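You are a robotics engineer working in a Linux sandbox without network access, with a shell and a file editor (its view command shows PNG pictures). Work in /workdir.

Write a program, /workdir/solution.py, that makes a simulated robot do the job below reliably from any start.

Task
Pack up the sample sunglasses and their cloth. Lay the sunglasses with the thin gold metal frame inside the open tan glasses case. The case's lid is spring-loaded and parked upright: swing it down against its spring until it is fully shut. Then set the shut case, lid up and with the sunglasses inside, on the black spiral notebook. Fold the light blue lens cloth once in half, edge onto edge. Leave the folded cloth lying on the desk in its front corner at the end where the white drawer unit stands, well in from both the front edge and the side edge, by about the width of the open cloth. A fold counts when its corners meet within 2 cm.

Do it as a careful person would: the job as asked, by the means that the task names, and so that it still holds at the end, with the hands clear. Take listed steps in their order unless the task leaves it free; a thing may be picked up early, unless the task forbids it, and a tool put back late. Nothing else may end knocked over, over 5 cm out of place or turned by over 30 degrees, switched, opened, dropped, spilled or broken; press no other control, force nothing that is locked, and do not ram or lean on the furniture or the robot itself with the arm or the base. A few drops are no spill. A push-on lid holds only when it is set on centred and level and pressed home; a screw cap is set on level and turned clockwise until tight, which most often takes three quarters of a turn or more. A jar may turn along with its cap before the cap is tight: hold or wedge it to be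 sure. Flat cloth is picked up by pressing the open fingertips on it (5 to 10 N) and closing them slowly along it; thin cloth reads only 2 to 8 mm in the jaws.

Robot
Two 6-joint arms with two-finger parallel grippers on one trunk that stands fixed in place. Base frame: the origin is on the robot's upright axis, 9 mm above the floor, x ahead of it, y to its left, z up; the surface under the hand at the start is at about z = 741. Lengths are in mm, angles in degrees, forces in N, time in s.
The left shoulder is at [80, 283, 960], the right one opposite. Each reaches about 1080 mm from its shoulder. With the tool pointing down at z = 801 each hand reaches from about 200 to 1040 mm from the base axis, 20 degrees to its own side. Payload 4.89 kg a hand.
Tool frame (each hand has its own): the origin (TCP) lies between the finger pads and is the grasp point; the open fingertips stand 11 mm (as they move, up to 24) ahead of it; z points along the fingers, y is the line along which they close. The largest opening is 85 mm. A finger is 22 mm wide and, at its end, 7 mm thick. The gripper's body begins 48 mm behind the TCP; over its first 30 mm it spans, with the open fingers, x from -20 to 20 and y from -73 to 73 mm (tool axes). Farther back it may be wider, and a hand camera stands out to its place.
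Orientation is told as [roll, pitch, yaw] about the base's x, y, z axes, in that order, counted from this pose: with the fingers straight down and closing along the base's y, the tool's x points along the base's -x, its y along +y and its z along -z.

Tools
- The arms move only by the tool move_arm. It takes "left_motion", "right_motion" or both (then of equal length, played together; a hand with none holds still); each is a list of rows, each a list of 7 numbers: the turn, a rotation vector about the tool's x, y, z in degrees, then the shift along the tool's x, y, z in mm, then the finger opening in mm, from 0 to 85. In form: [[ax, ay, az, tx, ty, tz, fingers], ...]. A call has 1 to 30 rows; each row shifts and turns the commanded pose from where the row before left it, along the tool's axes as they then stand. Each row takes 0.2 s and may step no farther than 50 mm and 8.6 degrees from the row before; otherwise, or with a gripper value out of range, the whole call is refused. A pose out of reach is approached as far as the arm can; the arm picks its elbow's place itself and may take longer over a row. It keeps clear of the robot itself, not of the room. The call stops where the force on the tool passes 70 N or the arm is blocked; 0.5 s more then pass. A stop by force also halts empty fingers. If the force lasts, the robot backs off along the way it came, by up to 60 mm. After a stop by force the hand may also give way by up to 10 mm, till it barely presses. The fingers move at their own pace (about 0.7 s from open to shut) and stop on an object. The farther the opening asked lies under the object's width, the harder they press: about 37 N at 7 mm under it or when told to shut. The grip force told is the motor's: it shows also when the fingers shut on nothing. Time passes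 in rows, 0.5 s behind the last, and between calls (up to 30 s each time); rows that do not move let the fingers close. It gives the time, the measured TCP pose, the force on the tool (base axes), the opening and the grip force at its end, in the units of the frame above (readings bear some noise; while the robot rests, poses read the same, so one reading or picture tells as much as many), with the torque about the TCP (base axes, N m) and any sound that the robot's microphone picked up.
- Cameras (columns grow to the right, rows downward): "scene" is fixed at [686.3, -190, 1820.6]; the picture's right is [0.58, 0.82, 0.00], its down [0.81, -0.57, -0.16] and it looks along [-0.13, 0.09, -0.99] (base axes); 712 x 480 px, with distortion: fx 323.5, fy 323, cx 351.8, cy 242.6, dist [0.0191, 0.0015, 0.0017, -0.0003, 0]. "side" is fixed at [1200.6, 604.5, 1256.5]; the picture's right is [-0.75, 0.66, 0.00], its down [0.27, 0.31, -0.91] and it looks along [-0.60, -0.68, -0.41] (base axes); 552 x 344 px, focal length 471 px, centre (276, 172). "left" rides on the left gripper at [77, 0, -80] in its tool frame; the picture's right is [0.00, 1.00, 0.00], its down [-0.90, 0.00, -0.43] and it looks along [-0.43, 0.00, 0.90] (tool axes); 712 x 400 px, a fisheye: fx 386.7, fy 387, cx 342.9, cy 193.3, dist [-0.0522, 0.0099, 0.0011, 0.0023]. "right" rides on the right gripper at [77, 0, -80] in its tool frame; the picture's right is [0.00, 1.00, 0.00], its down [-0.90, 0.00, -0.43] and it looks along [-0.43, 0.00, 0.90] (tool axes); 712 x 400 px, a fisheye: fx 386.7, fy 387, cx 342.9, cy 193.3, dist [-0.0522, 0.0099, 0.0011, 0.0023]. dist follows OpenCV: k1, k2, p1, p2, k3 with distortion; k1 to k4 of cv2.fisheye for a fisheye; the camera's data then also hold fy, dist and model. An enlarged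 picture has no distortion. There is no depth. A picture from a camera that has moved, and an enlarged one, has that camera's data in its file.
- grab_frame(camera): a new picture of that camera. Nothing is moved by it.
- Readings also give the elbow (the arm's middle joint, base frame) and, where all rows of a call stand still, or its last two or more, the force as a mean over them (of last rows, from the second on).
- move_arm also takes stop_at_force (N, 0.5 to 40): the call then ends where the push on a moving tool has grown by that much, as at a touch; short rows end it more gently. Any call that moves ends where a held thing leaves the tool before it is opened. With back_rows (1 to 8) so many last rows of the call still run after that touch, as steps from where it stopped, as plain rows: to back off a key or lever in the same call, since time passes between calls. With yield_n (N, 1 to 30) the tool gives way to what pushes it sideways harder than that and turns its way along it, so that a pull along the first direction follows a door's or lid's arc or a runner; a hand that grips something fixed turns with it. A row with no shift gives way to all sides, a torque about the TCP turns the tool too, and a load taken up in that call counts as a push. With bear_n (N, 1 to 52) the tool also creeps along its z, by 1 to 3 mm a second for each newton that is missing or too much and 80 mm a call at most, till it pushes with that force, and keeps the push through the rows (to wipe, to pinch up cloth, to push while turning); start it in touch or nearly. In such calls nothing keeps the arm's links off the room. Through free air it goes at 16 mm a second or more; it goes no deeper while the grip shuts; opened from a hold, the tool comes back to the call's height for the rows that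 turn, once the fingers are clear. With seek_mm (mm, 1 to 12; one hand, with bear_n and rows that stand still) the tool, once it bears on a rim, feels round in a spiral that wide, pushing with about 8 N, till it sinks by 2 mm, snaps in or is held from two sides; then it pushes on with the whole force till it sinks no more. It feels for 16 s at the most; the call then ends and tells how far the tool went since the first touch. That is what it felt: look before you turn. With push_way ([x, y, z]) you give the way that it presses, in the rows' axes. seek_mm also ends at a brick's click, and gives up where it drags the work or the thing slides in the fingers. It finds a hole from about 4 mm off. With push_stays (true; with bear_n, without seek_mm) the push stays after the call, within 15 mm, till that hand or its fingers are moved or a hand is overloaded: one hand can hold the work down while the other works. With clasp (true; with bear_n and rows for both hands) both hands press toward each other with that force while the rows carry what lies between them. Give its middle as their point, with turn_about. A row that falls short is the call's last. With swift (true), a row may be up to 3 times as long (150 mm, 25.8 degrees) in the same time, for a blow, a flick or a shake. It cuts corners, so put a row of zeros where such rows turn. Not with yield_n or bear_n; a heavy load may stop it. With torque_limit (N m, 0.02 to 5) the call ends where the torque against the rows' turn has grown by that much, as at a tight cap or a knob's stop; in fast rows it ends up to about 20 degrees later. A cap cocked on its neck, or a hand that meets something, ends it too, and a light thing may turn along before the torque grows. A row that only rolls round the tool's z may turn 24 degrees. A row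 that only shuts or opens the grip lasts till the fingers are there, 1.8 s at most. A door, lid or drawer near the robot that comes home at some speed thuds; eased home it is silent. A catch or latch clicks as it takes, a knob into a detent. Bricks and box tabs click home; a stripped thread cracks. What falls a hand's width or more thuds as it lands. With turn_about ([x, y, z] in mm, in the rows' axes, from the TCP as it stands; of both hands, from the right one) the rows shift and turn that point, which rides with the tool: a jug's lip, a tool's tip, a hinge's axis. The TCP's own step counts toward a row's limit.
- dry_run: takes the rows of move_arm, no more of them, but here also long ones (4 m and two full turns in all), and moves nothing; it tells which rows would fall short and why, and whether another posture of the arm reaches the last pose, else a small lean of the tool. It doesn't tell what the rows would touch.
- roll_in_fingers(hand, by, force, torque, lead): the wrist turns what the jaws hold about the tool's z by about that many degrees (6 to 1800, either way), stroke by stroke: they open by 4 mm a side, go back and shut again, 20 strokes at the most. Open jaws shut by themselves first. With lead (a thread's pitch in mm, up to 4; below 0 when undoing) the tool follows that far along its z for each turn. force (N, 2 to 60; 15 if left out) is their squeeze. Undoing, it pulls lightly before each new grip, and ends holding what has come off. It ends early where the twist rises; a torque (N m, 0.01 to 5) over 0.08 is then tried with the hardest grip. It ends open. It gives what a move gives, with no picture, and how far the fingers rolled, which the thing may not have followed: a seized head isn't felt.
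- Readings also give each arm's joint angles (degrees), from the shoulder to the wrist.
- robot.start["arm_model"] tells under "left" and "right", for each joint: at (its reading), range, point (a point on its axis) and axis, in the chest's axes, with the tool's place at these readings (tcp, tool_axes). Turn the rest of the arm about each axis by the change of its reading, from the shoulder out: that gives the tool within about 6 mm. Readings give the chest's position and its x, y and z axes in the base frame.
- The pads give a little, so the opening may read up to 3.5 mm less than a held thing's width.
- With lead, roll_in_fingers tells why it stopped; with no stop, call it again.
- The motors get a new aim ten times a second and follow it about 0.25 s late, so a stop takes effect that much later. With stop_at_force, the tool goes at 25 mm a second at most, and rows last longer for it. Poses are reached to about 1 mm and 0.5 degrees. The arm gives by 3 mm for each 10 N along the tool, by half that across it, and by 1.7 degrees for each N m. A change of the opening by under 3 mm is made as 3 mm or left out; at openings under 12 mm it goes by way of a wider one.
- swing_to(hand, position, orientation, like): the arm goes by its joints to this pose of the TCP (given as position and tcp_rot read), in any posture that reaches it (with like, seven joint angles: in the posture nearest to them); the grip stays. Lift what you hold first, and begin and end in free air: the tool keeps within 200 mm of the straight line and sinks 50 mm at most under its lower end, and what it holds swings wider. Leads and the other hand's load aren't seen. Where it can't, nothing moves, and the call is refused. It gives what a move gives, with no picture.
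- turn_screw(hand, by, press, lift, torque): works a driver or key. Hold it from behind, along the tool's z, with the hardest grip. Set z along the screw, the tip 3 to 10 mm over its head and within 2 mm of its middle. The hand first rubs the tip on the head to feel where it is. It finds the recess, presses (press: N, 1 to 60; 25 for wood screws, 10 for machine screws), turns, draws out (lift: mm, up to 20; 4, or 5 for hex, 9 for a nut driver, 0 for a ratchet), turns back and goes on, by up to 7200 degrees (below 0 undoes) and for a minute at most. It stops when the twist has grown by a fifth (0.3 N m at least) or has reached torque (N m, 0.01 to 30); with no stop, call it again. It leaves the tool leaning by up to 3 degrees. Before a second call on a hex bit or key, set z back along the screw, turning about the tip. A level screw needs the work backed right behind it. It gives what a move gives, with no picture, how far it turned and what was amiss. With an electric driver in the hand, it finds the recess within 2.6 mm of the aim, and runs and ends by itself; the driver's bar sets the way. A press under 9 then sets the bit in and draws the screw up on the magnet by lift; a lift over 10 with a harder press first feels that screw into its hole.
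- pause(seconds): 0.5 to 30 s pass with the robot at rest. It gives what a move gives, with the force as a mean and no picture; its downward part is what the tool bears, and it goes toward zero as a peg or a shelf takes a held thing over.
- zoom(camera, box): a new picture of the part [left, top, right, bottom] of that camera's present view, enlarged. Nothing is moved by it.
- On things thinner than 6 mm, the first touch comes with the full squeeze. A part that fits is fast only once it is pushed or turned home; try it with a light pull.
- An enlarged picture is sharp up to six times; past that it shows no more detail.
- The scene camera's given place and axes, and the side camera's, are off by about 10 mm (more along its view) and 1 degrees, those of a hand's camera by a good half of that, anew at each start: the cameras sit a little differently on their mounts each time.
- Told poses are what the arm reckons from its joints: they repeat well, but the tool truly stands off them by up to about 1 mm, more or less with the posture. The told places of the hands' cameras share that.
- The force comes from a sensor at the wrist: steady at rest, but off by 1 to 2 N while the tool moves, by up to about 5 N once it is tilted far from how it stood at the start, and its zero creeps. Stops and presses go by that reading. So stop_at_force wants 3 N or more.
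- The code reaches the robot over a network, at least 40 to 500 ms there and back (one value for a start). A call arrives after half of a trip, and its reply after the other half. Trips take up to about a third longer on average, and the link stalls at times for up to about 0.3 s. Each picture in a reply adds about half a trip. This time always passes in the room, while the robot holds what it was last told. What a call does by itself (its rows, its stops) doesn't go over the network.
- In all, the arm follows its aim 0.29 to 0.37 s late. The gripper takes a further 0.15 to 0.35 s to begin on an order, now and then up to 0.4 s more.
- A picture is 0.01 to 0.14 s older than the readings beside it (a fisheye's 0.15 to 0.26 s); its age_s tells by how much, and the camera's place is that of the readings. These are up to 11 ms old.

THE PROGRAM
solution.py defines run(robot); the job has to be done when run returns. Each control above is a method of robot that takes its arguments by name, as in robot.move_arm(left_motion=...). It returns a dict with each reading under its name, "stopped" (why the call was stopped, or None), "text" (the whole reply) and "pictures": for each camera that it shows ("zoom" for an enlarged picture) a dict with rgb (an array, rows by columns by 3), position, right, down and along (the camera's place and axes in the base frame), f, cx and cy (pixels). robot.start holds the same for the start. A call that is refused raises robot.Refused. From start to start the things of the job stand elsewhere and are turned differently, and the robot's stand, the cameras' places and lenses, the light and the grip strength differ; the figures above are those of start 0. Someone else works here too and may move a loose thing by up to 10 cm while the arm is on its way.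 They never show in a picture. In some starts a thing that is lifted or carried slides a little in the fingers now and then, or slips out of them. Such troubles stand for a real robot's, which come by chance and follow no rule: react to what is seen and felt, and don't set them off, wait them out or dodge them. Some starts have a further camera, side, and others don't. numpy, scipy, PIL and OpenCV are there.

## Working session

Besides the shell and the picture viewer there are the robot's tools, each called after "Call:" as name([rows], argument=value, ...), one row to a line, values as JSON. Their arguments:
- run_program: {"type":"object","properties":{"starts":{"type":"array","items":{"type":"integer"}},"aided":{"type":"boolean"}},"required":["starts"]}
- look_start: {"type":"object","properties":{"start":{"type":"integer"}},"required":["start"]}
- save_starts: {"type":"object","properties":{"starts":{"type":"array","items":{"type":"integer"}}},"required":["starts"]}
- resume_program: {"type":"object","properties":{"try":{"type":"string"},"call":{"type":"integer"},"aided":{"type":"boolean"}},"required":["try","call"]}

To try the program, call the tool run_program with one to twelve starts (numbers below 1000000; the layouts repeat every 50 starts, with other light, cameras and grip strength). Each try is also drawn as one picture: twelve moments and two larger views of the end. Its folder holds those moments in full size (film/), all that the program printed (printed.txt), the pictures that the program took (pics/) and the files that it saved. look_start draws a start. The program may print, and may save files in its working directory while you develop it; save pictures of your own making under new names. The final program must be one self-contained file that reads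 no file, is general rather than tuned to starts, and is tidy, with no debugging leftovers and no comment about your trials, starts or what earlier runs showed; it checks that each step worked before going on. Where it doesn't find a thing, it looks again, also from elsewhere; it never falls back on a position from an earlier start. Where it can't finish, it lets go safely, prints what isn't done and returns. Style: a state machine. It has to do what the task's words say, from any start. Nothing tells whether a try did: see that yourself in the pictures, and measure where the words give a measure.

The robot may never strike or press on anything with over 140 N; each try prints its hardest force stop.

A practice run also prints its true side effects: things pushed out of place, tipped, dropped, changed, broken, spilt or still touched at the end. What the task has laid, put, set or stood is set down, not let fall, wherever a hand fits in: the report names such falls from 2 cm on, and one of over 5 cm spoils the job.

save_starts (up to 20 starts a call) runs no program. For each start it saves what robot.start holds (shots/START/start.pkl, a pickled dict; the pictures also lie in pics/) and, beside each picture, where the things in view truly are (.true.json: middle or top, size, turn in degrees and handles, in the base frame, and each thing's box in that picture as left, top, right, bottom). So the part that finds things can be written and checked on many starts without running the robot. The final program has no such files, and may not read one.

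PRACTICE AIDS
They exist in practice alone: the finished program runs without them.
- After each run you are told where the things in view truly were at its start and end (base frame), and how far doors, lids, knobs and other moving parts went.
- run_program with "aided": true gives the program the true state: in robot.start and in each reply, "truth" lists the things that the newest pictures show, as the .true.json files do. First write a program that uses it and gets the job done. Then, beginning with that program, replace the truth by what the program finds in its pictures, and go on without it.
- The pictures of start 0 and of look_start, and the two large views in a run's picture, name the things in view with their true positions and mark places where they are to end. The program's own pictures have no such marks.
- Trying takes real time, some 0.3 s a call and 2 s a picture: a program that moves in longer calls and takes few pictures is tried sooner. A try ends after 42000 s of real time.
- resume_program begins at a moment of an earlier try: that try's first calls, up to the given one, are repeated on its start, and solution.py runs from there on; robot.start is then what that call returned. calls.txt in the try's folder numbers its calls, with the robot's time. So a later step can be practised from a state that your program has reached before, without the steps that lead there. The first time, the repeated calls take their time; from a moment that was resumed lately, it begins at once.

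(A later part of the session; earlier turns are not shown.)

View /workdir/dev/m.png

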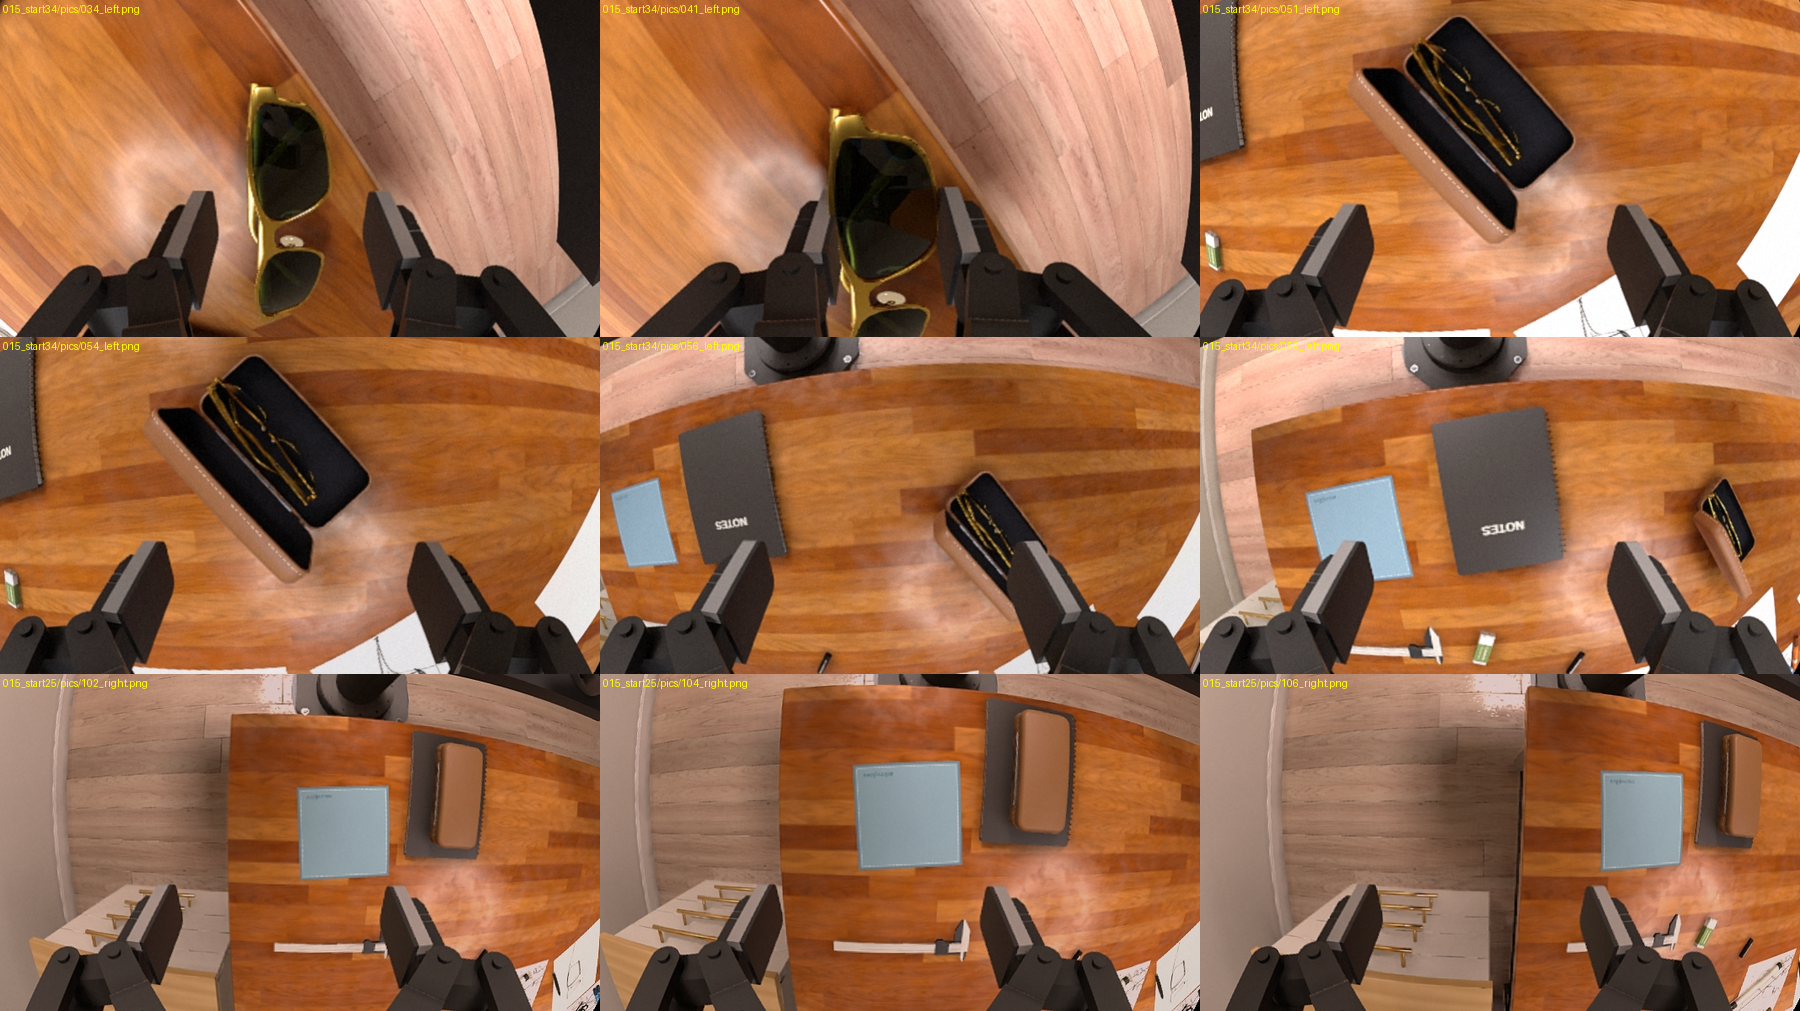

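```bash
cd /workdir && ls && wc -l src/* && cat src/10_geometry.py src/20_finding.py
```

```text
__pycache__
dev
main.py
pics
runs
shots
solution.py
src
start0
  195 src/10_geometry.py
  273 src/20_finding.py
   67 src/30_motion.py
  103 src/40_planning.py
  349 src/50_job.py
   64 src/60_cloth.py.txt
 1051 total
import copy
import itertools
from collections import Counter, namedtuple

import cv2
import numpy as np
from scipy.ndimage import maximum_filter1d
from scipy.optimize import least_squares
from scipy.spatial.transform import Rotation

UP = np.array([0.0, 0.0, 1.0])
TOOL_DOWN = np.diag([-1.0, 1.0, -1.0])
CAMERA_AT = np.array([77.0, 0.0, -80.0])
CAMERA_AIM = np.array([-0.292, 0.0, 0.956])


def wrap(angle, period=360.0):
    return (angle + period / 2) % period - period / 2


def heading(yaw):
    return np.array([np.cos(np.radians(yaw)), np.sin(np.radians(yaw)), 0.0])


def turn(vector):
    return Rotation.from_rotvec(vector, degrees=True).as_matrix()


# A pose is [x, y, z, roll, pitch, yaw] of a TCP; its yaw is not wrapped, so it tells how the wrist is wound.

def tool_axes(angles):
    return Rotation.from_euler("xyz", angles, degrees=True).as_matrix() @ TOOL_DOWN


def pose_with(point, angles, in_tool=(0, 0, 0)):
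    """The pose that brings a point of the tool to a point of the room."""
    return np.array([*(point - tool_axes(angles) @ in_tool), *angles], float)


def shifted(pose, by):
    return pose + [*by, 0, 0, 0]


def backed(pose, distance):
    return shifted(pose, -distance * tool_axes(pose[3:])[:, 2])


def at_height(pose, z):
    return shifted(pose, UP * (z - pose[2]))


def from_tool(pose, points):
    return points @ tool_axes(pose[3:]).T + pose[:3]


def into_tool(pose, points):
    return (points - pose[:3]) @ tool_axes(pose[3:])


def between(start, end, step, swing):
    """Poses along a straight move, no more than step mm and swing degrees apart."""
    change = end - start
    count = max(1, np.ceil(np.linalg.norm(change[:3]) / step), np.ceil(np.linalg.norm(change[3:]) / swing))
    return list(np.linspace(start, end, int(count) + 1)[1:])


def eye_pose(point, distance, yaw=0.0, slant=0.0):
    """The pose from which a hand's camera has a point in the free middle of its picture."""
    return pose_with(point, (0, 17 - slant, yaw), CAMERA_AT + distance * CAMERA_AIM)


def tip_ahead(opening):
    """How far the fingertips stand ahead of the TCP at this opening."""
    return float(np.interp(opening, [0, 20, 40, 55, 70, 85], [23.1, 23.4, 21.6, 19.0, 15.4, 10.2]))


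def finger_hull(opening, side, margin=0.0):
    """Corner points of one finger with its links, in the tool frame."""
    tip, inner = tip_ahead(opening) + margin, opening / 2 - margin
    sections = [(tip, 11, inner, opening / 2 + 7), (tip - 38, 11, inner, opening / 2 + 14)]
    links = [(tip - 40, 14, inner, opening / 2 + 24), (-55, 20, inner - 8, opening / 2 + 35), (-90, 20, 0, 73)]
    return [np.array([[sx * (x + margin), side * y, z] for z, x, y0, y1 in part for sx in (-1, 1)
                      for y in (y0, y1 + margin)]) for part in (sections, links)]


class View:
    """A picture from a hand camera, with the camera's place corrected for how it sits on its mount."""

    def __init__(self, picture, pose, opening, mount):
        self.picture, self.pose = picture, pose
        self.rgb = np.asarray(picture["rgb"], np.float32)
        self.soft = cv2.GaussianBlur(self.rgb, (0, 0), 1.0)
        self.focal = np.array([picture["f"], picture.get("fy", picture["f"])])
        self.centre = np.array([picture["cx"], picture["cy"]])
        self.angles = np.linspace(0, 1.5, 300)
        k = picture["dist"]
        self.radii = self.angles * np.polyval([k[3], k[2], k[1], k[0], 1], self.angles ** 2)
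        self.remount(mount)
        self.clear = np.ones(self.rgb.shape[:2], np.float32)
        for side in (-1, 1):
            for part in finger_hull(opening, side, 3 if mount.any() else 9):
                self.hide(from_tool(pose, part))

    def hide(self, body):
        """Leaves out the part of the picture that a body covers."""
        self.clear = cv2.fillConvexPoly(self.clear.copy(), cv2.convexHull(self.project(body).astype(np.int32)), 0)

    def as_from(self, pose):
        """This view as if taken at another pose, for measuring what rides with the tool."""
        view = copy.copy(self)
        view.pose, view.position = pose, from_tool(pose, into_tool(self.pose, self.position))
        view.axes = tool_axes(pose[3:]) @ tool_axes(self.pose[3:]).T @ self.axes
        return view

    def remount(self, mount):
        told = np.column_stack([self.picture[name] for name in ("right", "down", "along")])
        tool = tool_axes(self.pose[3:])
        self.position = self.picture["position"] + tool @ mount[:3]
        self.axes = turn(tool @ mount[3:]) @ told

    def project(self, points):
        local = (points - self.position) @ self.axes
        across = np.hypot(local[..., 0], local[..., 1]) + 1e-9
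        radius = np.interp(np.arctan2(across, local[..., 2]), self.angles, self.radii)
        return self.centre + self.focal * local[..., :2] * (radius / across)[..., None]

    def onto(self, pixels, z):
        """Where the rays through these pixels meet the level z."""
        flat = (pixels - self.centre) / self.focal
        radius = np.linalg.norm(flat, axis=-1, keepdims=True) + 1e-9
        angle = np.interp(radius, self.radii, self.angles)
        rays = np.concatenate([flat / radius * np.sin(angle), np.cos(angle)], -1) @ self.axes.T
        return self.position + rays * (z - self.position[2]) / np.minimum(rays[..., 2:], -1e-3)

    def sample(self, image, points):
        """The image's values at a 2-D array of points, and which of these are in sight."""
        pixels = self.project(points).astype(np.float32)
        values = cv2.remap(image, pixels, None, cv2.INTER_LINEAR, borderMode=cv2.BORDER_REPLICATE)
        return values, cv2.remap(self.clear, pixels, None, cv2.INTER_LINEAR) > 0.99


def level_grid(centre, z, half, cell):
    """Points of a level square; along a row x grows, down a column y."""
    steps = np.arange(-round(half / cell), round(half / cell) + 1) * cell
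    x, y = np.meshgrid(centre[0] + steps, centre[1] + steps)
    return np.dstack([x, y, np.full(x.shape, z, float)])


def grain_matches(first, second, centre, z, reach):
    """Pixels of two views that show the same spots of the desk top."""
    grid, half = level_grid(centre, z, 330, 1.0), 20
    plans, usable = [], []
    for view in (first, second):
        plan, seen = view.sample(np.log(view.rgb[..., :2].sum(-1) + 30), grid)
        grain = cv2.GaussianBlur(plan, (0, 0), 1.3) - cv2.GaussianBlur(plan, (0, 0), 6)
        plans.append(np.tanh(grain / 0.06))
        usable.append(cv2.erode(seen.astype(np.uint8), np.ones((2 * half + 13,) * 2), borderValue=0))
    both = usable[0] & usable[1]
    edge = half + reach
    both[:edge], both[-edge - 1:], both[:, :edge], both[:, -edge - 1:] = 0, 0, 0, 0
    corners = cv2.goodFeaturesToTrack(plans[0], 400, 0.005, 14, mask=both, blockSize=15)
    here, there = [], []
    for column, row in [] if corners is None else corners[:, 0].astype(int):
        patch = plans[0][row - half:row + half + 1, column - half:column + half + 1]
        area = plans[1][row - edge:row + edge + 1, column - edge:column + edge + 1]
        likeness = cv2.matchTemplate(area, patch, cv2.TM_CCOEFF_NORMED)
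        _, best, _, (u, v) = cv2.minMaxLoc(likeness)
        if best > 0.6 and 0 < u < 2 * reach and 0 < v < 2 * reach:
            shift = [at - reach + (c - a) / (2 * (2 * best - a - c) + 1e-9)
                     for at, (a, _, c) in ((u, likeness[v, u - 1:u + 2]), (v, likeness[v - 1:v + 2, u]))]
            here.append(grid[row, column])
            there.append(grid[row, column] + [*shift, 0])
    return first.project(np.reshape(here, (-1, 3))), second.project(np.reshape(there, (-1, 3)))


def calibrate(views, centre, z, z_doubt):
    """The camera's mount error and the desk's height that make these views of the desk agree.

    Also tells on how many spots they agree."""
    guess = np.array([0, 0, 0, 0, 0, 0, z], float)
    doubt = np.array([4, 4, 5, 0.5, 0.5, 0.5, z_doubt])
    state, agreeing = guess.copy(), 0

    def gaps(trial):
        for view in views:
            view.remount(trial[:6])
        return np.concatenate([(a.onto(p, trial[6]) - b.onto(q, trial[6]))[:, :2] for a, b, p, q in pairs])

    for reach, scales in ((36, (6, 2, 0.8)), (8, (1.0, 0.4))):
        pairs = [(a, b, *grain_matches(a, b, centre, state[6], reach)) for a, b in itertools.combinations(views, 2)]
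        for scale in scales:
            state = least_squares(lambda trial: np.append(gaps(trial), 0.5 * scale * (trial - guess) / doubt),
                                  state, loss="cauchy", f_scale=scale, x_scale=doubt).x
        agreeing = int((np.linalg.norm(gaps(state), axis=1) < 1.0).sum())
    return state[:6], state[6], agreeing
Spot = namedtuple("Spot", "centre yaw score")
Cloth = namedtuple("Cloth", "centre yaw size points")
Shape = namedtuple("Shape", "name tone outlines level band period contrast covered enough judge")


def ramp(value, none, full):
    return np.clip((value - none) / (full - none), 0, 1)


def placed(points, spot):
    return points @ turn(UP * spot.yaw).T + spot.centre


def local_to(spot, points):
    return (points - spot.centre) @ turn(UP * spot.yaw)


def resampled(corners, spacing):
    """Evenly spaced points along a closed outline."""
    ring = np.vstack([corners, corners[:1]]).astype(float)
    run = np.append(0, np.cumsum(np.linalg.norm(np.diff(ring, axis=0), axis=1)))
    stops = np.linspace(0, run[-1], int(run[-1] / spacing), endpoint=False)
    return np.column_stack([np.interp(stops, run, column) for column in ring.T])


def rounded_box(length, width, radius, z, spacing=6):
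    signs = ((1, 1), (-1, 1), (-1, -1), (1, -1))
    return resampled([np.array([sx * (length / 2 - radius), sy * (width / 2 - radius), z])
                      + radius * heading(90 * quarter + angle)
                      for quarter, (sx, sy) in enumerate(signs) for angle in range(0, 91, 15)], spacing)


def outward(outline):
    """Outward normals of a level, anticlockwise outline."""
    normals = np.cross(np.roll(outline, -1, 0) - np.roll(outline, 1, 0), UP)
    return normals / np.linalg.norm(normals, axis=1, keepdims=True)


def lens_outlines():
    flat = np.array([(9.5, 5), (11, -3), (15, -11), (22, -16), (38, -14.5), (54, -9), (60, -2), (63, 10),
                     (62, 15), (50, 16.5), (30, 15.5), (15, 12)])
    lens = resampled(np.column_stack([flat, 23 - 6 * (flat[:, 0] / 63) ** 2]), 4)
    return [lens, lens[::-1] * [-1, 1, 1]]


def shades(view):
    """Brightness and warmth of each pixel, both 1 for the desk's wood."""
    rgb = view.soft
    red, green, blue = cv2.split(rgb)
    wood = (red > 1.15 * green) & (red > 1.6 * blue) & (red > 70)
    usual = np.median(rgb[wood], axis=0) if wood.sum() > 2000 else np.array([165, 100, 50], np.float32)
    return rgb.max(-1) / usual[0], (red - blue) / (usual[0] - usual[2])


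# A tone marks each pixel: 1 if it looks like the thing, -1 if like the thing's surroundings.

def lens_tone(view):
    bright, warm = shades(view)
    light = np.abs(warm) + 0.6 * bright
    wires = cv2.morphologyEx(light, cv2.MORPH_TOPHAT, np.ones((9, 9)))
    return cv2.erode(1 - 2 * ramp(light + wires, 0.45, 0.9), np.ones((3, 3)))


def lining_tone(view):
    bright, warm = shades(view)
    return ramp(bright + warm, 0.55, 0.35) - ramp(warm, 0.15, 0.4)


def notebook_tone(view):
    bright, warm = shades(view)
    grey = ramp(np.abs(warm), 0.4, 0.22) * ramp(bright, 1.0, 0.7) * ramp(bright, 0.18, 0.3)
    return grey - np.maximum(ramp(warm, 0.3, 0.55), ramp(bright, 0.9, 1.2))


def cloth_tone(view):
    red, green, blue = cv2.split(view.soft)
    return 2 * ramp((green + blue) / (2 * red + 10), 1.04, 1.14) * ramp(green, 50, 80) - 1


def leather_tone(view):
    bright, warm = shades(view)
    colour = np.log(view.rgb + 40)
    grain = np.linalg.norm(cv2.GaussianBlur(colour, (0, 0), 1.8) - cv2.GaussianBlur(colour, (0, 0), 4), axis=-1)
    smooth = ramp(cv2.GaussianBlur(grain, (0, 0), 1.5), 0.03, 0.008)
    return smooth * (1 + ramp(warm, 0.15, 0.3) * ramp(bright, 0.4, 0.55) * ramp(warm / (bright + 0.01), 1.05, 0.88)) - 1


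def wood_tone(view):
    red, green, blue = cv2.split(view.soft + 5)
    glow = (red - green) / (red + green) + (red - blue) / (red + blue) / 2
    usual = np.percentile(glow, 75)
    return 2 * ramp(glow, 0.35 * usual, 0.75 * usual) - 1


def search(view, tone, shape, near, reach, count):
    """The places and turns, within reach of a point, at which a shape best covers its tone."""
    cell = 3.0
    radius = max(np.linalg.norm(outline[:, :2], axis=1).max() for outline in shape.outlines) + shape.band[1]
    half = int(radius / cell) + 1
    grid = level_grid(near, near[2] + shape.level, reach + half * cell, cell)
    plan, seen = view.sample(tone, grid)

    def filled(yaw, grown):
        mask = np.zeros((2 * half + 1,) * 2, np.float32)
        for outline in shape.outlines:
            points = (outline + (grown - cell / 2) * outward(outline)) @ turn(UP * yaw).T
            cv2.fillPoly(mask, [np.round((points[:, :2] / cell + half) * 16).astype(np.int32)], 1, shift=4)
        return mask

    yaws, responses = np.arange(0, min(shape.period, 180), 6), []
    for yaw in yaws:
        inside = filled(yaw, shape.band[0])
        around = filled(yaw, shape.band[1]) - inside
        responses.append(cv2.matchTemplate(plan * seen, inside / inside.sum() - around / around.sum(), cv2.TM_CCORR))
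    best, turns = np.max(responses, 0), yaws[np.argmax(responses, 0)]
    peaks = np.argwhere((best == cv2.dilate(best, np.ones((7, 7)))) & (best > 0.15))
    peaks = sorted(map(tuple, peaks), key=lambda peak: -best[peak])[:count]
    return [Spot(grid[row + half, column + half] - UP * shape.level, turns[row, column], 0) for row, column in peaks]


def edge_offsets(view, points, normals):
    """For each outline point: how far out the nearest strong edge lies, its contrast, and if it is in sight."""
    pixel = np.clip(np.linalg.norm(points.mean(0) - view.position) / view.focal[0], 0.7, 2.0)
    steps = np.arange(-12, 13) * pixel / 2
    colours, seen = view.sample(view.soft, points[:, None] + steps[:, None] * normals[:, None])
    change = np.linalg.norm(colours[:, 6:] - colours[:, :-6], axis=-1)
    peak = change.argmax(1)
    crisp = (peak > 0) & (peak < change.shape[1] - 1)
    return steps[3:-3][peak], change.max(1) * crisp, seen.all(1)


def fit_outline(view, points, normals, spot, contrast):
    """Moves an outline onto the edges near it; the score is the share of it that has an edge."""
    moves = np.array(list(itertools.product(range(-3, 4), repeat=2)), float) @ np.eye(2, 3)
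    lever = np.degrees(1 / np.linalg.norm(points[:, :2], axis=1).max())
    for step in (2.5, 1.0):
        trials = []
        for yaw in spot.yaw + np.arange(-3, 4) * step * lever:
            sides = [view.sample(view.soft, placed(points + way * (step + 0.5) * normals, spot._replace(yaw=yaw))
                                 + step * moves[:, None]) for way in (-0.8, 0.8)]
            change = np.linalg.norm(sides[0][0] - sides[1][0], axis=-1) * sides[0][1] * sides[1][1]
            merit = np.tanh(change / (2.5 * contrast)).mean(1)
            trials.append(Spot(spot.centre + step * moves[merit.argmax()], yaw, merit.max()))
        spot = max(trials, key=lambda trial: trial.score)
    for _ in range(4):
        spin = turn(UP * spot.yaw)
        offsets, strength, seen = edge_offsets(view, placed(points, spot), normals @ spin.T)
        weight = seen * ramp(strength, contrast / 2, 1.5 * contrast) / (1 + (offsets / 2) ** 2)
        effect = np.column_stack([normals[:, :2], np.radians(np.cross(points, normals)[:, 2])])
        dx, dy, dyaw = np.linalg.solve(effect.T * weight @ effect + np.eye(3), effect.T * weight @ offsets)
        support = (seen & (strength > contrast) & (np.abs(offsets) < 3)).sum() / max(seen.sum(), 0.75 * len(seen))
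        spot = Spot(spot.centre + spin @ [dx, dy, 0], wrap(spot.yaw + dyaw), support)
    return spot


def cover(view, tone, outline):
    """How well the inside of an outline shows the tone."""
    middle = outline.mean(0)
    values, seen = view.sample(tone, middle + np.array([0.25, 0.5, 0.65, 0.8])[:, None, None] * (outline - middle))
    return float(np.mean((values[seen] + 1) / 2)) if seen.any() else 0.0


def find(view, shape, near, reach):
    """Where a thing of this shape stands, within reach of a point on its support; None if it isn't seen."""
    tone = shape.tone(view).astype(np.float32)
    found = []
    for rough in search(view, tone, shape, near, reach, 6):
        for flip in range(0, shape.period, 180):
            spot = fit_outline(view, *edges_of(shape), rough._replace(yaw=rough.yaw + flip), shape.contrast)
            covered = min(cover(view, tone, placed(outline, spot)) for outline in shape.outlines)
            spot = spot._replace(score=spot.score * ramp(covered, *shape.covered))
            found.append(shape.judge(view, tone, spot) if shape.judge else spot)
    return max((spot for spot in found if spot.score >= shape.enough), key=lambda spot: spot.score, default=None)


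def track(view, points, normals, spot):
    """A known thing seen in part from close by; None if it no longer stands where it stood."""
    seen = view.sample(view.clear, placed(points, spot)[None])[1][0]
    if seen.sum() < 20:
        return spot
    spot = fit_outline(view, points[seen], normals[seen], spot, 30)
    return spot if spot.score > 0.65 else None


def edges_of(shape):
    return np.vstack(shape.outlines), np.vstack([outward(outline) for outline in shape.outlines])


def judge_gold_frame(view, tone, spot):
    """Keeps a pair of dark patches only if a light, yellow bridge joins them and a light rim runs round them."""
    points, normals = edges_of(GLASSES)
    rim, _ = view.sample(tone, placed(points + np.arange(4)[:, None, None] * normals, spot))
    bridge = placed(np.array([[(x, y, 23) for x in range(-6, 7, 2)] for y in range(8, 14)]), spot)
    light, _ = view.sample(tone, bridge)
    red, green, blue = view.sample(view.soft, bridge)[0].mean((0, 1))
    gold = ramp(light.min(0).mean(), 0.3, -0.3) * ramp(green / (red + 1), 0.45, 0.55) * ramp(green - blue, 0, 10)
    return spot._replace(score=spot.score * gold * ramp(np.mean(rim.min(0) < 0.6), 0.5, 0.8))


def lid_axes(angle):
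    return turn([-angle, 0, 0])


def lid_edges(angle):
    """The outline of the lid's lining and its normals, in the case's frame."""
    points, normals = edges_of(OPEN_CASE)
    return (points - HINGE) @ lid_axes(angle).T + HINGE, normals @ lid_axes(angle).T


def lid_angle(view, tone, case):
    """How far the lid of this case stands open, and how well the picture bears that out."""
    fits = [(0.0, 0)]
    for angle in range(30, 116, 2):
        sight = local_to(case, view.position) - HINGE
        if sight @ lid_axes(angle)[:, 2] < -0.12 * np.linalg.norm(sight):
            points, normals = lid_edges(angle)
            (inner, outer), seen = view.sample(tone, placed(points + np.array([[[-5]], [[4]]]) * normals, case))
            fits.append((np.mean(ramp(inner, -1, 1) * ramp(inner - outer, 0, 1.5) * seen.all(0)), angle))
    return max(fits)[::-1]


def judge_raised_lid(view, tone, spot):
    """Turns a dark opening so that the hinge is at its +y side, and marks it down if no lid stands there."""
    sides = [spot, spot._replace(yaw=wrap(spot.yaw + 180))]
    proofs = [lid_angle(view, tone, side)[1] for side in sides]
    return sides[np.argmax(proofs)]._replace(score=spot.score * (0.6 + 0.4 * ramp(max(proofs), 0.3, 0.7)))


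HINGE = np.array([0.0, 39.5, 22.0])
GLASSES = Shape("gold sunglasses", lens_tone, lens_outlines(), 21, (-2, 4), 360, 20, (0.2, 0.6), 0.5, judge_gold_frame)
OPEN_CASE = Shape("open case", lining_tone, [rounded_box(162, 72, 11, 22)], 22, (0, 6), 180, 30, (0.3, 0.75), 0.35, judge_raised_lid)
SHUT_CASE = Shape("shut case", leather_tone, [rounded_box(167, 77, 14, 38)], 38, (-5, 5), 180, 7, (0.3, 0.8), 0.65, None)
NOTEBOOK = Shape("notebook", notebook_tone, [rounded_box(210, 152, 3, 12)], 12, (0, 12), 180, 20, (0.2, 0.8), 0.45, None)
CLOTH_SIZE = 150
CLOTH_OUTLINE = rounded_box(CLOTH_SIZE, CLOTH_SIZE, 1, 1)


def find_desk_corner(view, z):
    """The desk's front corner at the drawer unit's end; its x runs along the side edge, its y along the front edge."""
    tone = wood_tone(view).astype(np.float32)
    middle = view.onto(view.centre, z)
    grid = level_grid((0, 0), 0, 450, 3)
    fits = []
    for yaw in np.arange(-20, 20.1, 0.5):
        plan, seen = view.sample(tone, placed(grid, Spot(middle, yaw, 0)))
        lines = []
        for wood, known in ((plan, seen), (plan.T, seen.T)):
            rises = sum(np.maximum(np.roll(wood, -gap, 1) - np.roll(wood, gap, 1), 0)
                        * np.roll(known, -gap, 1) * np.roll(known, gap, 1) for gap in (1, 4)).sum(0)[4:-4]
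            lines.append((rises.max(), grid[0, 4 + rises.argmax(), 0]))
        (front, x), (side, y) = lines
        fits.append(Spot(placed(np.array([x, y, 0]), Spot(middle, yaw, 0)), yaw, np.sqrt(front * side)))
    corner = max(fits, key=lambda fit: fit.score)
    return corner if corner.score > 100 else None


def find_cloth(view, near, reach):
    """The cloth, whatever its shape, as the rectangle round it; its yaw is that of the side that points most ahead."""
    grid = level_grid(near, near[2] + 1, reach + CLOTH_SIZE / 2, 1.0)
    plan, seen = view.sample(cloth_tone(view).astype(np.float32), grid)
    wood, _ = view.sample(wood_tone(view).astype(np.float32), grid)
    blue = cv2.morphologyEx(((plan > 0) & seen).astype(np.uint8), cv2.MORPH_CLOSE, np.ones((5, 5)))
    _, labels, sizes, _ = cv2.connectedComponentsWithStats(cv2.morphologyEx(blue, cv2.MORPH_OPEN, np.ones((3, 3))))
    areas = sizes[:, cv2.CC_STAT_AREA] / CLOTH_SIZE ** 2
    for label in sorted(np.flatnonzero((areas > 0.2) & (areas < 1.25)), key=lambda label: -areas[label]):
        patch = labels == label
        around = cv2.dilate(patch.astype(np.uint8), np.ones((13, 13))).astype(bool) & ~patch
        if np.mean(wood[around] > 0) > 0.3:
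            points = grid[patch] - UP
            (x, y), _, yaw = cv2.minAreaRect(points[:, :2].astype(np.float32))
            cloth = Cloth(np.array([x, y, near[2]]), wrap(yaw, 90), None, points)
            return cloth._replace(size=np.ptp(local_to(cloth, points), axis=0)[:2])
    return None
```

```bash
cd /workdir && cat src/30_motion.py src/40_planning.py
```

```text
class Stuck(Exception):
    """The job cannot go on."""


class Hand:
    """One arm with its gripper and camera."""

    def __init__(self, robot, name):
        self.robot, self.name = robot, name
        self.mount = np.zeros(6)
        self.pose = np.zeros(6)
        self.read(robot.start)
        self.asked = min(85.0, self.opening)

    def read(self, reply, yaw=0.0):
        self.pose = np.array([*reply[f"{self.name}_position"], *reply[f"{self.name}_tcp_rot"]], float)
        self.pose[5] = yaw + wrap(self.pose[5] - yaw)
        self.opening = reply[f"{self.name}_opening"]
        self.squeeze = reply[f"{self.name}_finger_force"]

    def steps(self, way, step, swing=7):
        poses = [self.pose]
        for pose in way:
            poses += between(poses[-1], pose, step, swing)
        return poses

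    def rows(self, poses):
        return [[*map(float, Rotation.from_matrix(tool_axes(a[3:]).T @ tool_axes(b[3:])).as_rotvec(degrees=True)),
                 *map(float, into_tool(a, b[:3])), self.asked] for a, b in zip(poses, poses[1:])]

    def send(self, rows, yaw, **options):
        reply = self.robot.move_arm(**{f"{self.name}_motion": rows}, **options)
        self.read(reply, yaw)
        return not reply["stopped"]

    def reaches(self, *way):
        """Whether the arm can take all these poses."""
        lead = self.steps(way[:1], 500, 60)
        picks = np.linspace(0, len(way) - 1, min(len(way), 22)).round().astype(int)
        reply = self.robot.dry_run(**{f"{self.name}_motion": self.rows(lead + [way[pick] for pick in picks[1:]])})
        return "fall short" not in reply["text"]

    def move(self, *way, step=40, opening=None, rest=0, **options):
        """Goes through these poses; False if something stopped it."""
        self.asked = self.asked if opening is None else float(opening)
        poses = self.steps(way, step) + [way[-1]] * rest
        legs = (poses[first:first + 31] for first in range(0, len(poses) - 1, 30))
        return all(self.send(self.rows(leg), (leg[0][5] + leg[-1][5]) / 2, **options) for leg in legs)

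    def feel(self, *way, force=3, step=2):
        """Creeps through these poses; True if it touched something on the way."""
        return not self.move(*way, step=step, stop_at_force=force)

    def grip(self, *openings, **options):
        self.asked = float(openings[-1])
        rows = [[0.0] * 6 + [float(opening)] for opening in openings + openings[-1:] * 3]
        self.send(rows, self.pose[5], **options)

    def is_at(self, pose):
        return np.linalg.norm(self.pose[:3] - pose[:3]) < 4 and np.abs(self.pose[3:] - pose[3:]).max() < 3

    def holds(self, width):
        return self.squeeze > 5 and width[0] < self.opening < width[1]

    def look(self):
        picture = self.robot.grab_frame(camera=self.name)["pictures"][self.name]
        return View(picture, self.pose, self.opening, self.mount)
GLASSES_BODY = np.vstack([rounded_box(141, 36, 10, z, 15) for z in (0, 23)])
GLASSES_OPENING, GLASSES_RELEASE = 54, 44
CASE_BODY = np.vstack([rounded_box(172, 82, 10, z, 15) for z in (0, 46)])
CASE_FLOOR, CASE_RIM, CASE_GRIPPED_AT, CASE_TOP, NOTEBOOK_TOP = 3, 22, 24.5, 44, 13

Scene = namedtuple("Scene", "case lid notebook")
Hold = namedtuple("Hold", "yaw roll pitch lens away")


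def hand_body(opening):
    """Points over the outside of the gripper and its camera, in the tool frame."""
    tip, half = tip_ahead(opening), opening / 2
    sections = [(tip, 11, half + 7), (tip - 19, 11, half + 11), (tip - 38, 14, half + 22), (-35, 18, half + 28),
                (-55, 20, half + 33), (-78, 20, min(half + 38, 73)), (-100, 40, 60), (-130, 45, 45)]
    fingers = [(sx * x, sy * y, z) for z, x, y in sections for sx in (-1, 1)
               for sy in ((-1, 1) if z > -48 else (-1, -0.6, -0.2, 0.2, 0.6, 1))]
    return np.array(fingers + list(itertools.product((50, 78, 105), (-22, 0, 22), (-72, -105))))


def lowest_tip(pose, opening):
    return min(from_tool(pose, finger_hull(opening, side)[0])[:, 2].min() for side in (-1, 1))


def box_gap(points, low, high):
    outside = np.maximum(np.subtract(low, points), np.subtract(points, high))
    return (np.linalg.norm(np.maximum(outside, 0), axis=1) + np.minimum(outside.max(1), 0)).min()


def lid_gap(points, scene):
    shut = (local_to(scene.case, points) - HINGE) @ lid_axes(scene.lid) + HINGE
    return box_gap(shut, (-84, -39, CASE_RIM), (84, 39, CASE_TOP))


def low_gap(points, scene):
    return min(box_gap(local_to(scene.case, points), (-84, -39, -30), (84, 39, CASE_RIM)),
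               box_gap(local_to(scene.notebook, points), (-105, -78, -30), (105, 78, NOTEBOOK_TOP)))


def approach(pose, height):
    """The way down to a pose: upright at first, then along the fingers."""
    near = backed(pose, 40)
    return [shifted(near, UP * (height - 40)), near, pose]


def glasses_grasp(glasses, hold):
    """The pose that takes the sunglasses across one lens, with the fingertips just off their support."""
    yaw = hold.yaw + wrap(glasses.yaw - hold.yaw, 180)
    pose = pose_with(glasses.centre + UP * 16 + heading(yaw) * 29 * hold.lens, (hold.roll, hold.pitch, yaw), (0, 0, 12))
    return backed(pose, glasses.centre[2] + (2.5 if hold.roll or hold.pitch else 5) - lowest_tip(pose, 35))


def laying_pose(grasp, glasses, hold, case):
    """The pose that puts the held sunglasses on the case's floor, with the hand leaning away from the lid."""
    yaw = wrap(case.yaw + (180 if hold.away < 0 else 0) - wrap(glasses.yaw - grasp[5], 180))
    angles = (hold.away * np.clip(hold.away * hold.roll, 10, 13), hold.pitch, yaw)
    return pose_with(case.centre + UP * (CASE_FLOOR + 16), angles, into_tool(grasp, glasses.centre + UP * 16))


def glasses_holds(glasses, scene):
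    """The ways to hold the sunglasses, the roomiest and most upright first."""
    body, costs = hand_body(GLASSES_OPENING), {}
    yaws = wrap(glasses.yaw), wrap(glasses.yaw + 180)
    for yaw, lean, pitch, lens, away in itertools.product(yaws, (0, 10, 16, 22), (0, -12, 12), (-1, 1), (-1, 1)):
        hold = Hold(yaw, lean * away, pitch, lens, away)
        grasp = glasses_grasp(glasses, hold)
        swept = np.vstack([from_tool(pose, body) for pose in approach(grasp, 70) + [backed(grasp, 20)]])
        cramped = max(0, 14 - lid_gap(swept, scene)) + max(0, 3 - low_gap(swept, scene)) / 2
        wound = max(abs(yaw), abs(laying_pose(grasp, glasses, hold, scene.case)[5]))
        costs[hold] = cramped + (lean / 8) ** 2 + (pitch / 8) ** 2 + 0.7 * lens + (wound / 105) ** 4
    return sorted(costs, key=costs.get)


def carrying_ways(start, end, load, scene):
    """Ways between two poses, the shortest first, that keep the load low and rise only to pass the lid."""
    body = np.vstack([hand_body(35), load])
    middle = load.mean(0)
    ends = [np.append(from_tool(pose, middle), pose[3:]) for pose in (start, end)]
    turned = np.append(ends[0][:3], end[3:])
    fronts = [shifted(ends[1], turn(UP * scene.case.yaw) @ [aside, -60, 0]) for aside in (0, -170, 170)]
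    farther = [shifted(stop, (70, 0, 0)) for stop in (ends[0], turned)]
    detours = [first + last for first in ([], [turned], farther) for last in [[]] + [[front] for front in fronts]]
    ways = []
    for detour in detours:
        stops = [ends[0], *detour, ends[1]]
        poses = [start] + [pose_with(stop[:3], stop[3:], middle)
                           for a, b in zip(stops, stops[1:]) for stop in between(a, b, 15, 6)]
        rises = [next(rise for rise in itertools.count(0, 10) if lid_gap(from_tool(pose, body) + UP * rise, scene) > 3)
                 for pose in poses]
        rises = maximum_filter1d([rise and rise + 10 for rise in rises], 5)
        way = [shifted(pose, UP * rise) for pose, rise in zip(poses, rises)] + [end]
        ways.append((len(poses) + rises.sum() / 25, len(ways), way))
    return [way for _, _, way in sorted(ways)]


def lid_contact(case, angle):
    """The point on the lid's top edge that the fingertips bear on, with the lid at this angle."""
    crest = np.array([0, -70, 13]) @ lid_axes(angle).T + HINGE + UP * 8
    return placed(crest, case)


def case_grasp(case, angles):
    yaw = angles[2] + wrap(case.yaw - angles[2], 180)
    return pose_with(case.centre + UP * CASE_GRIPPED_AT, (*angles[:2], yaw))
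```

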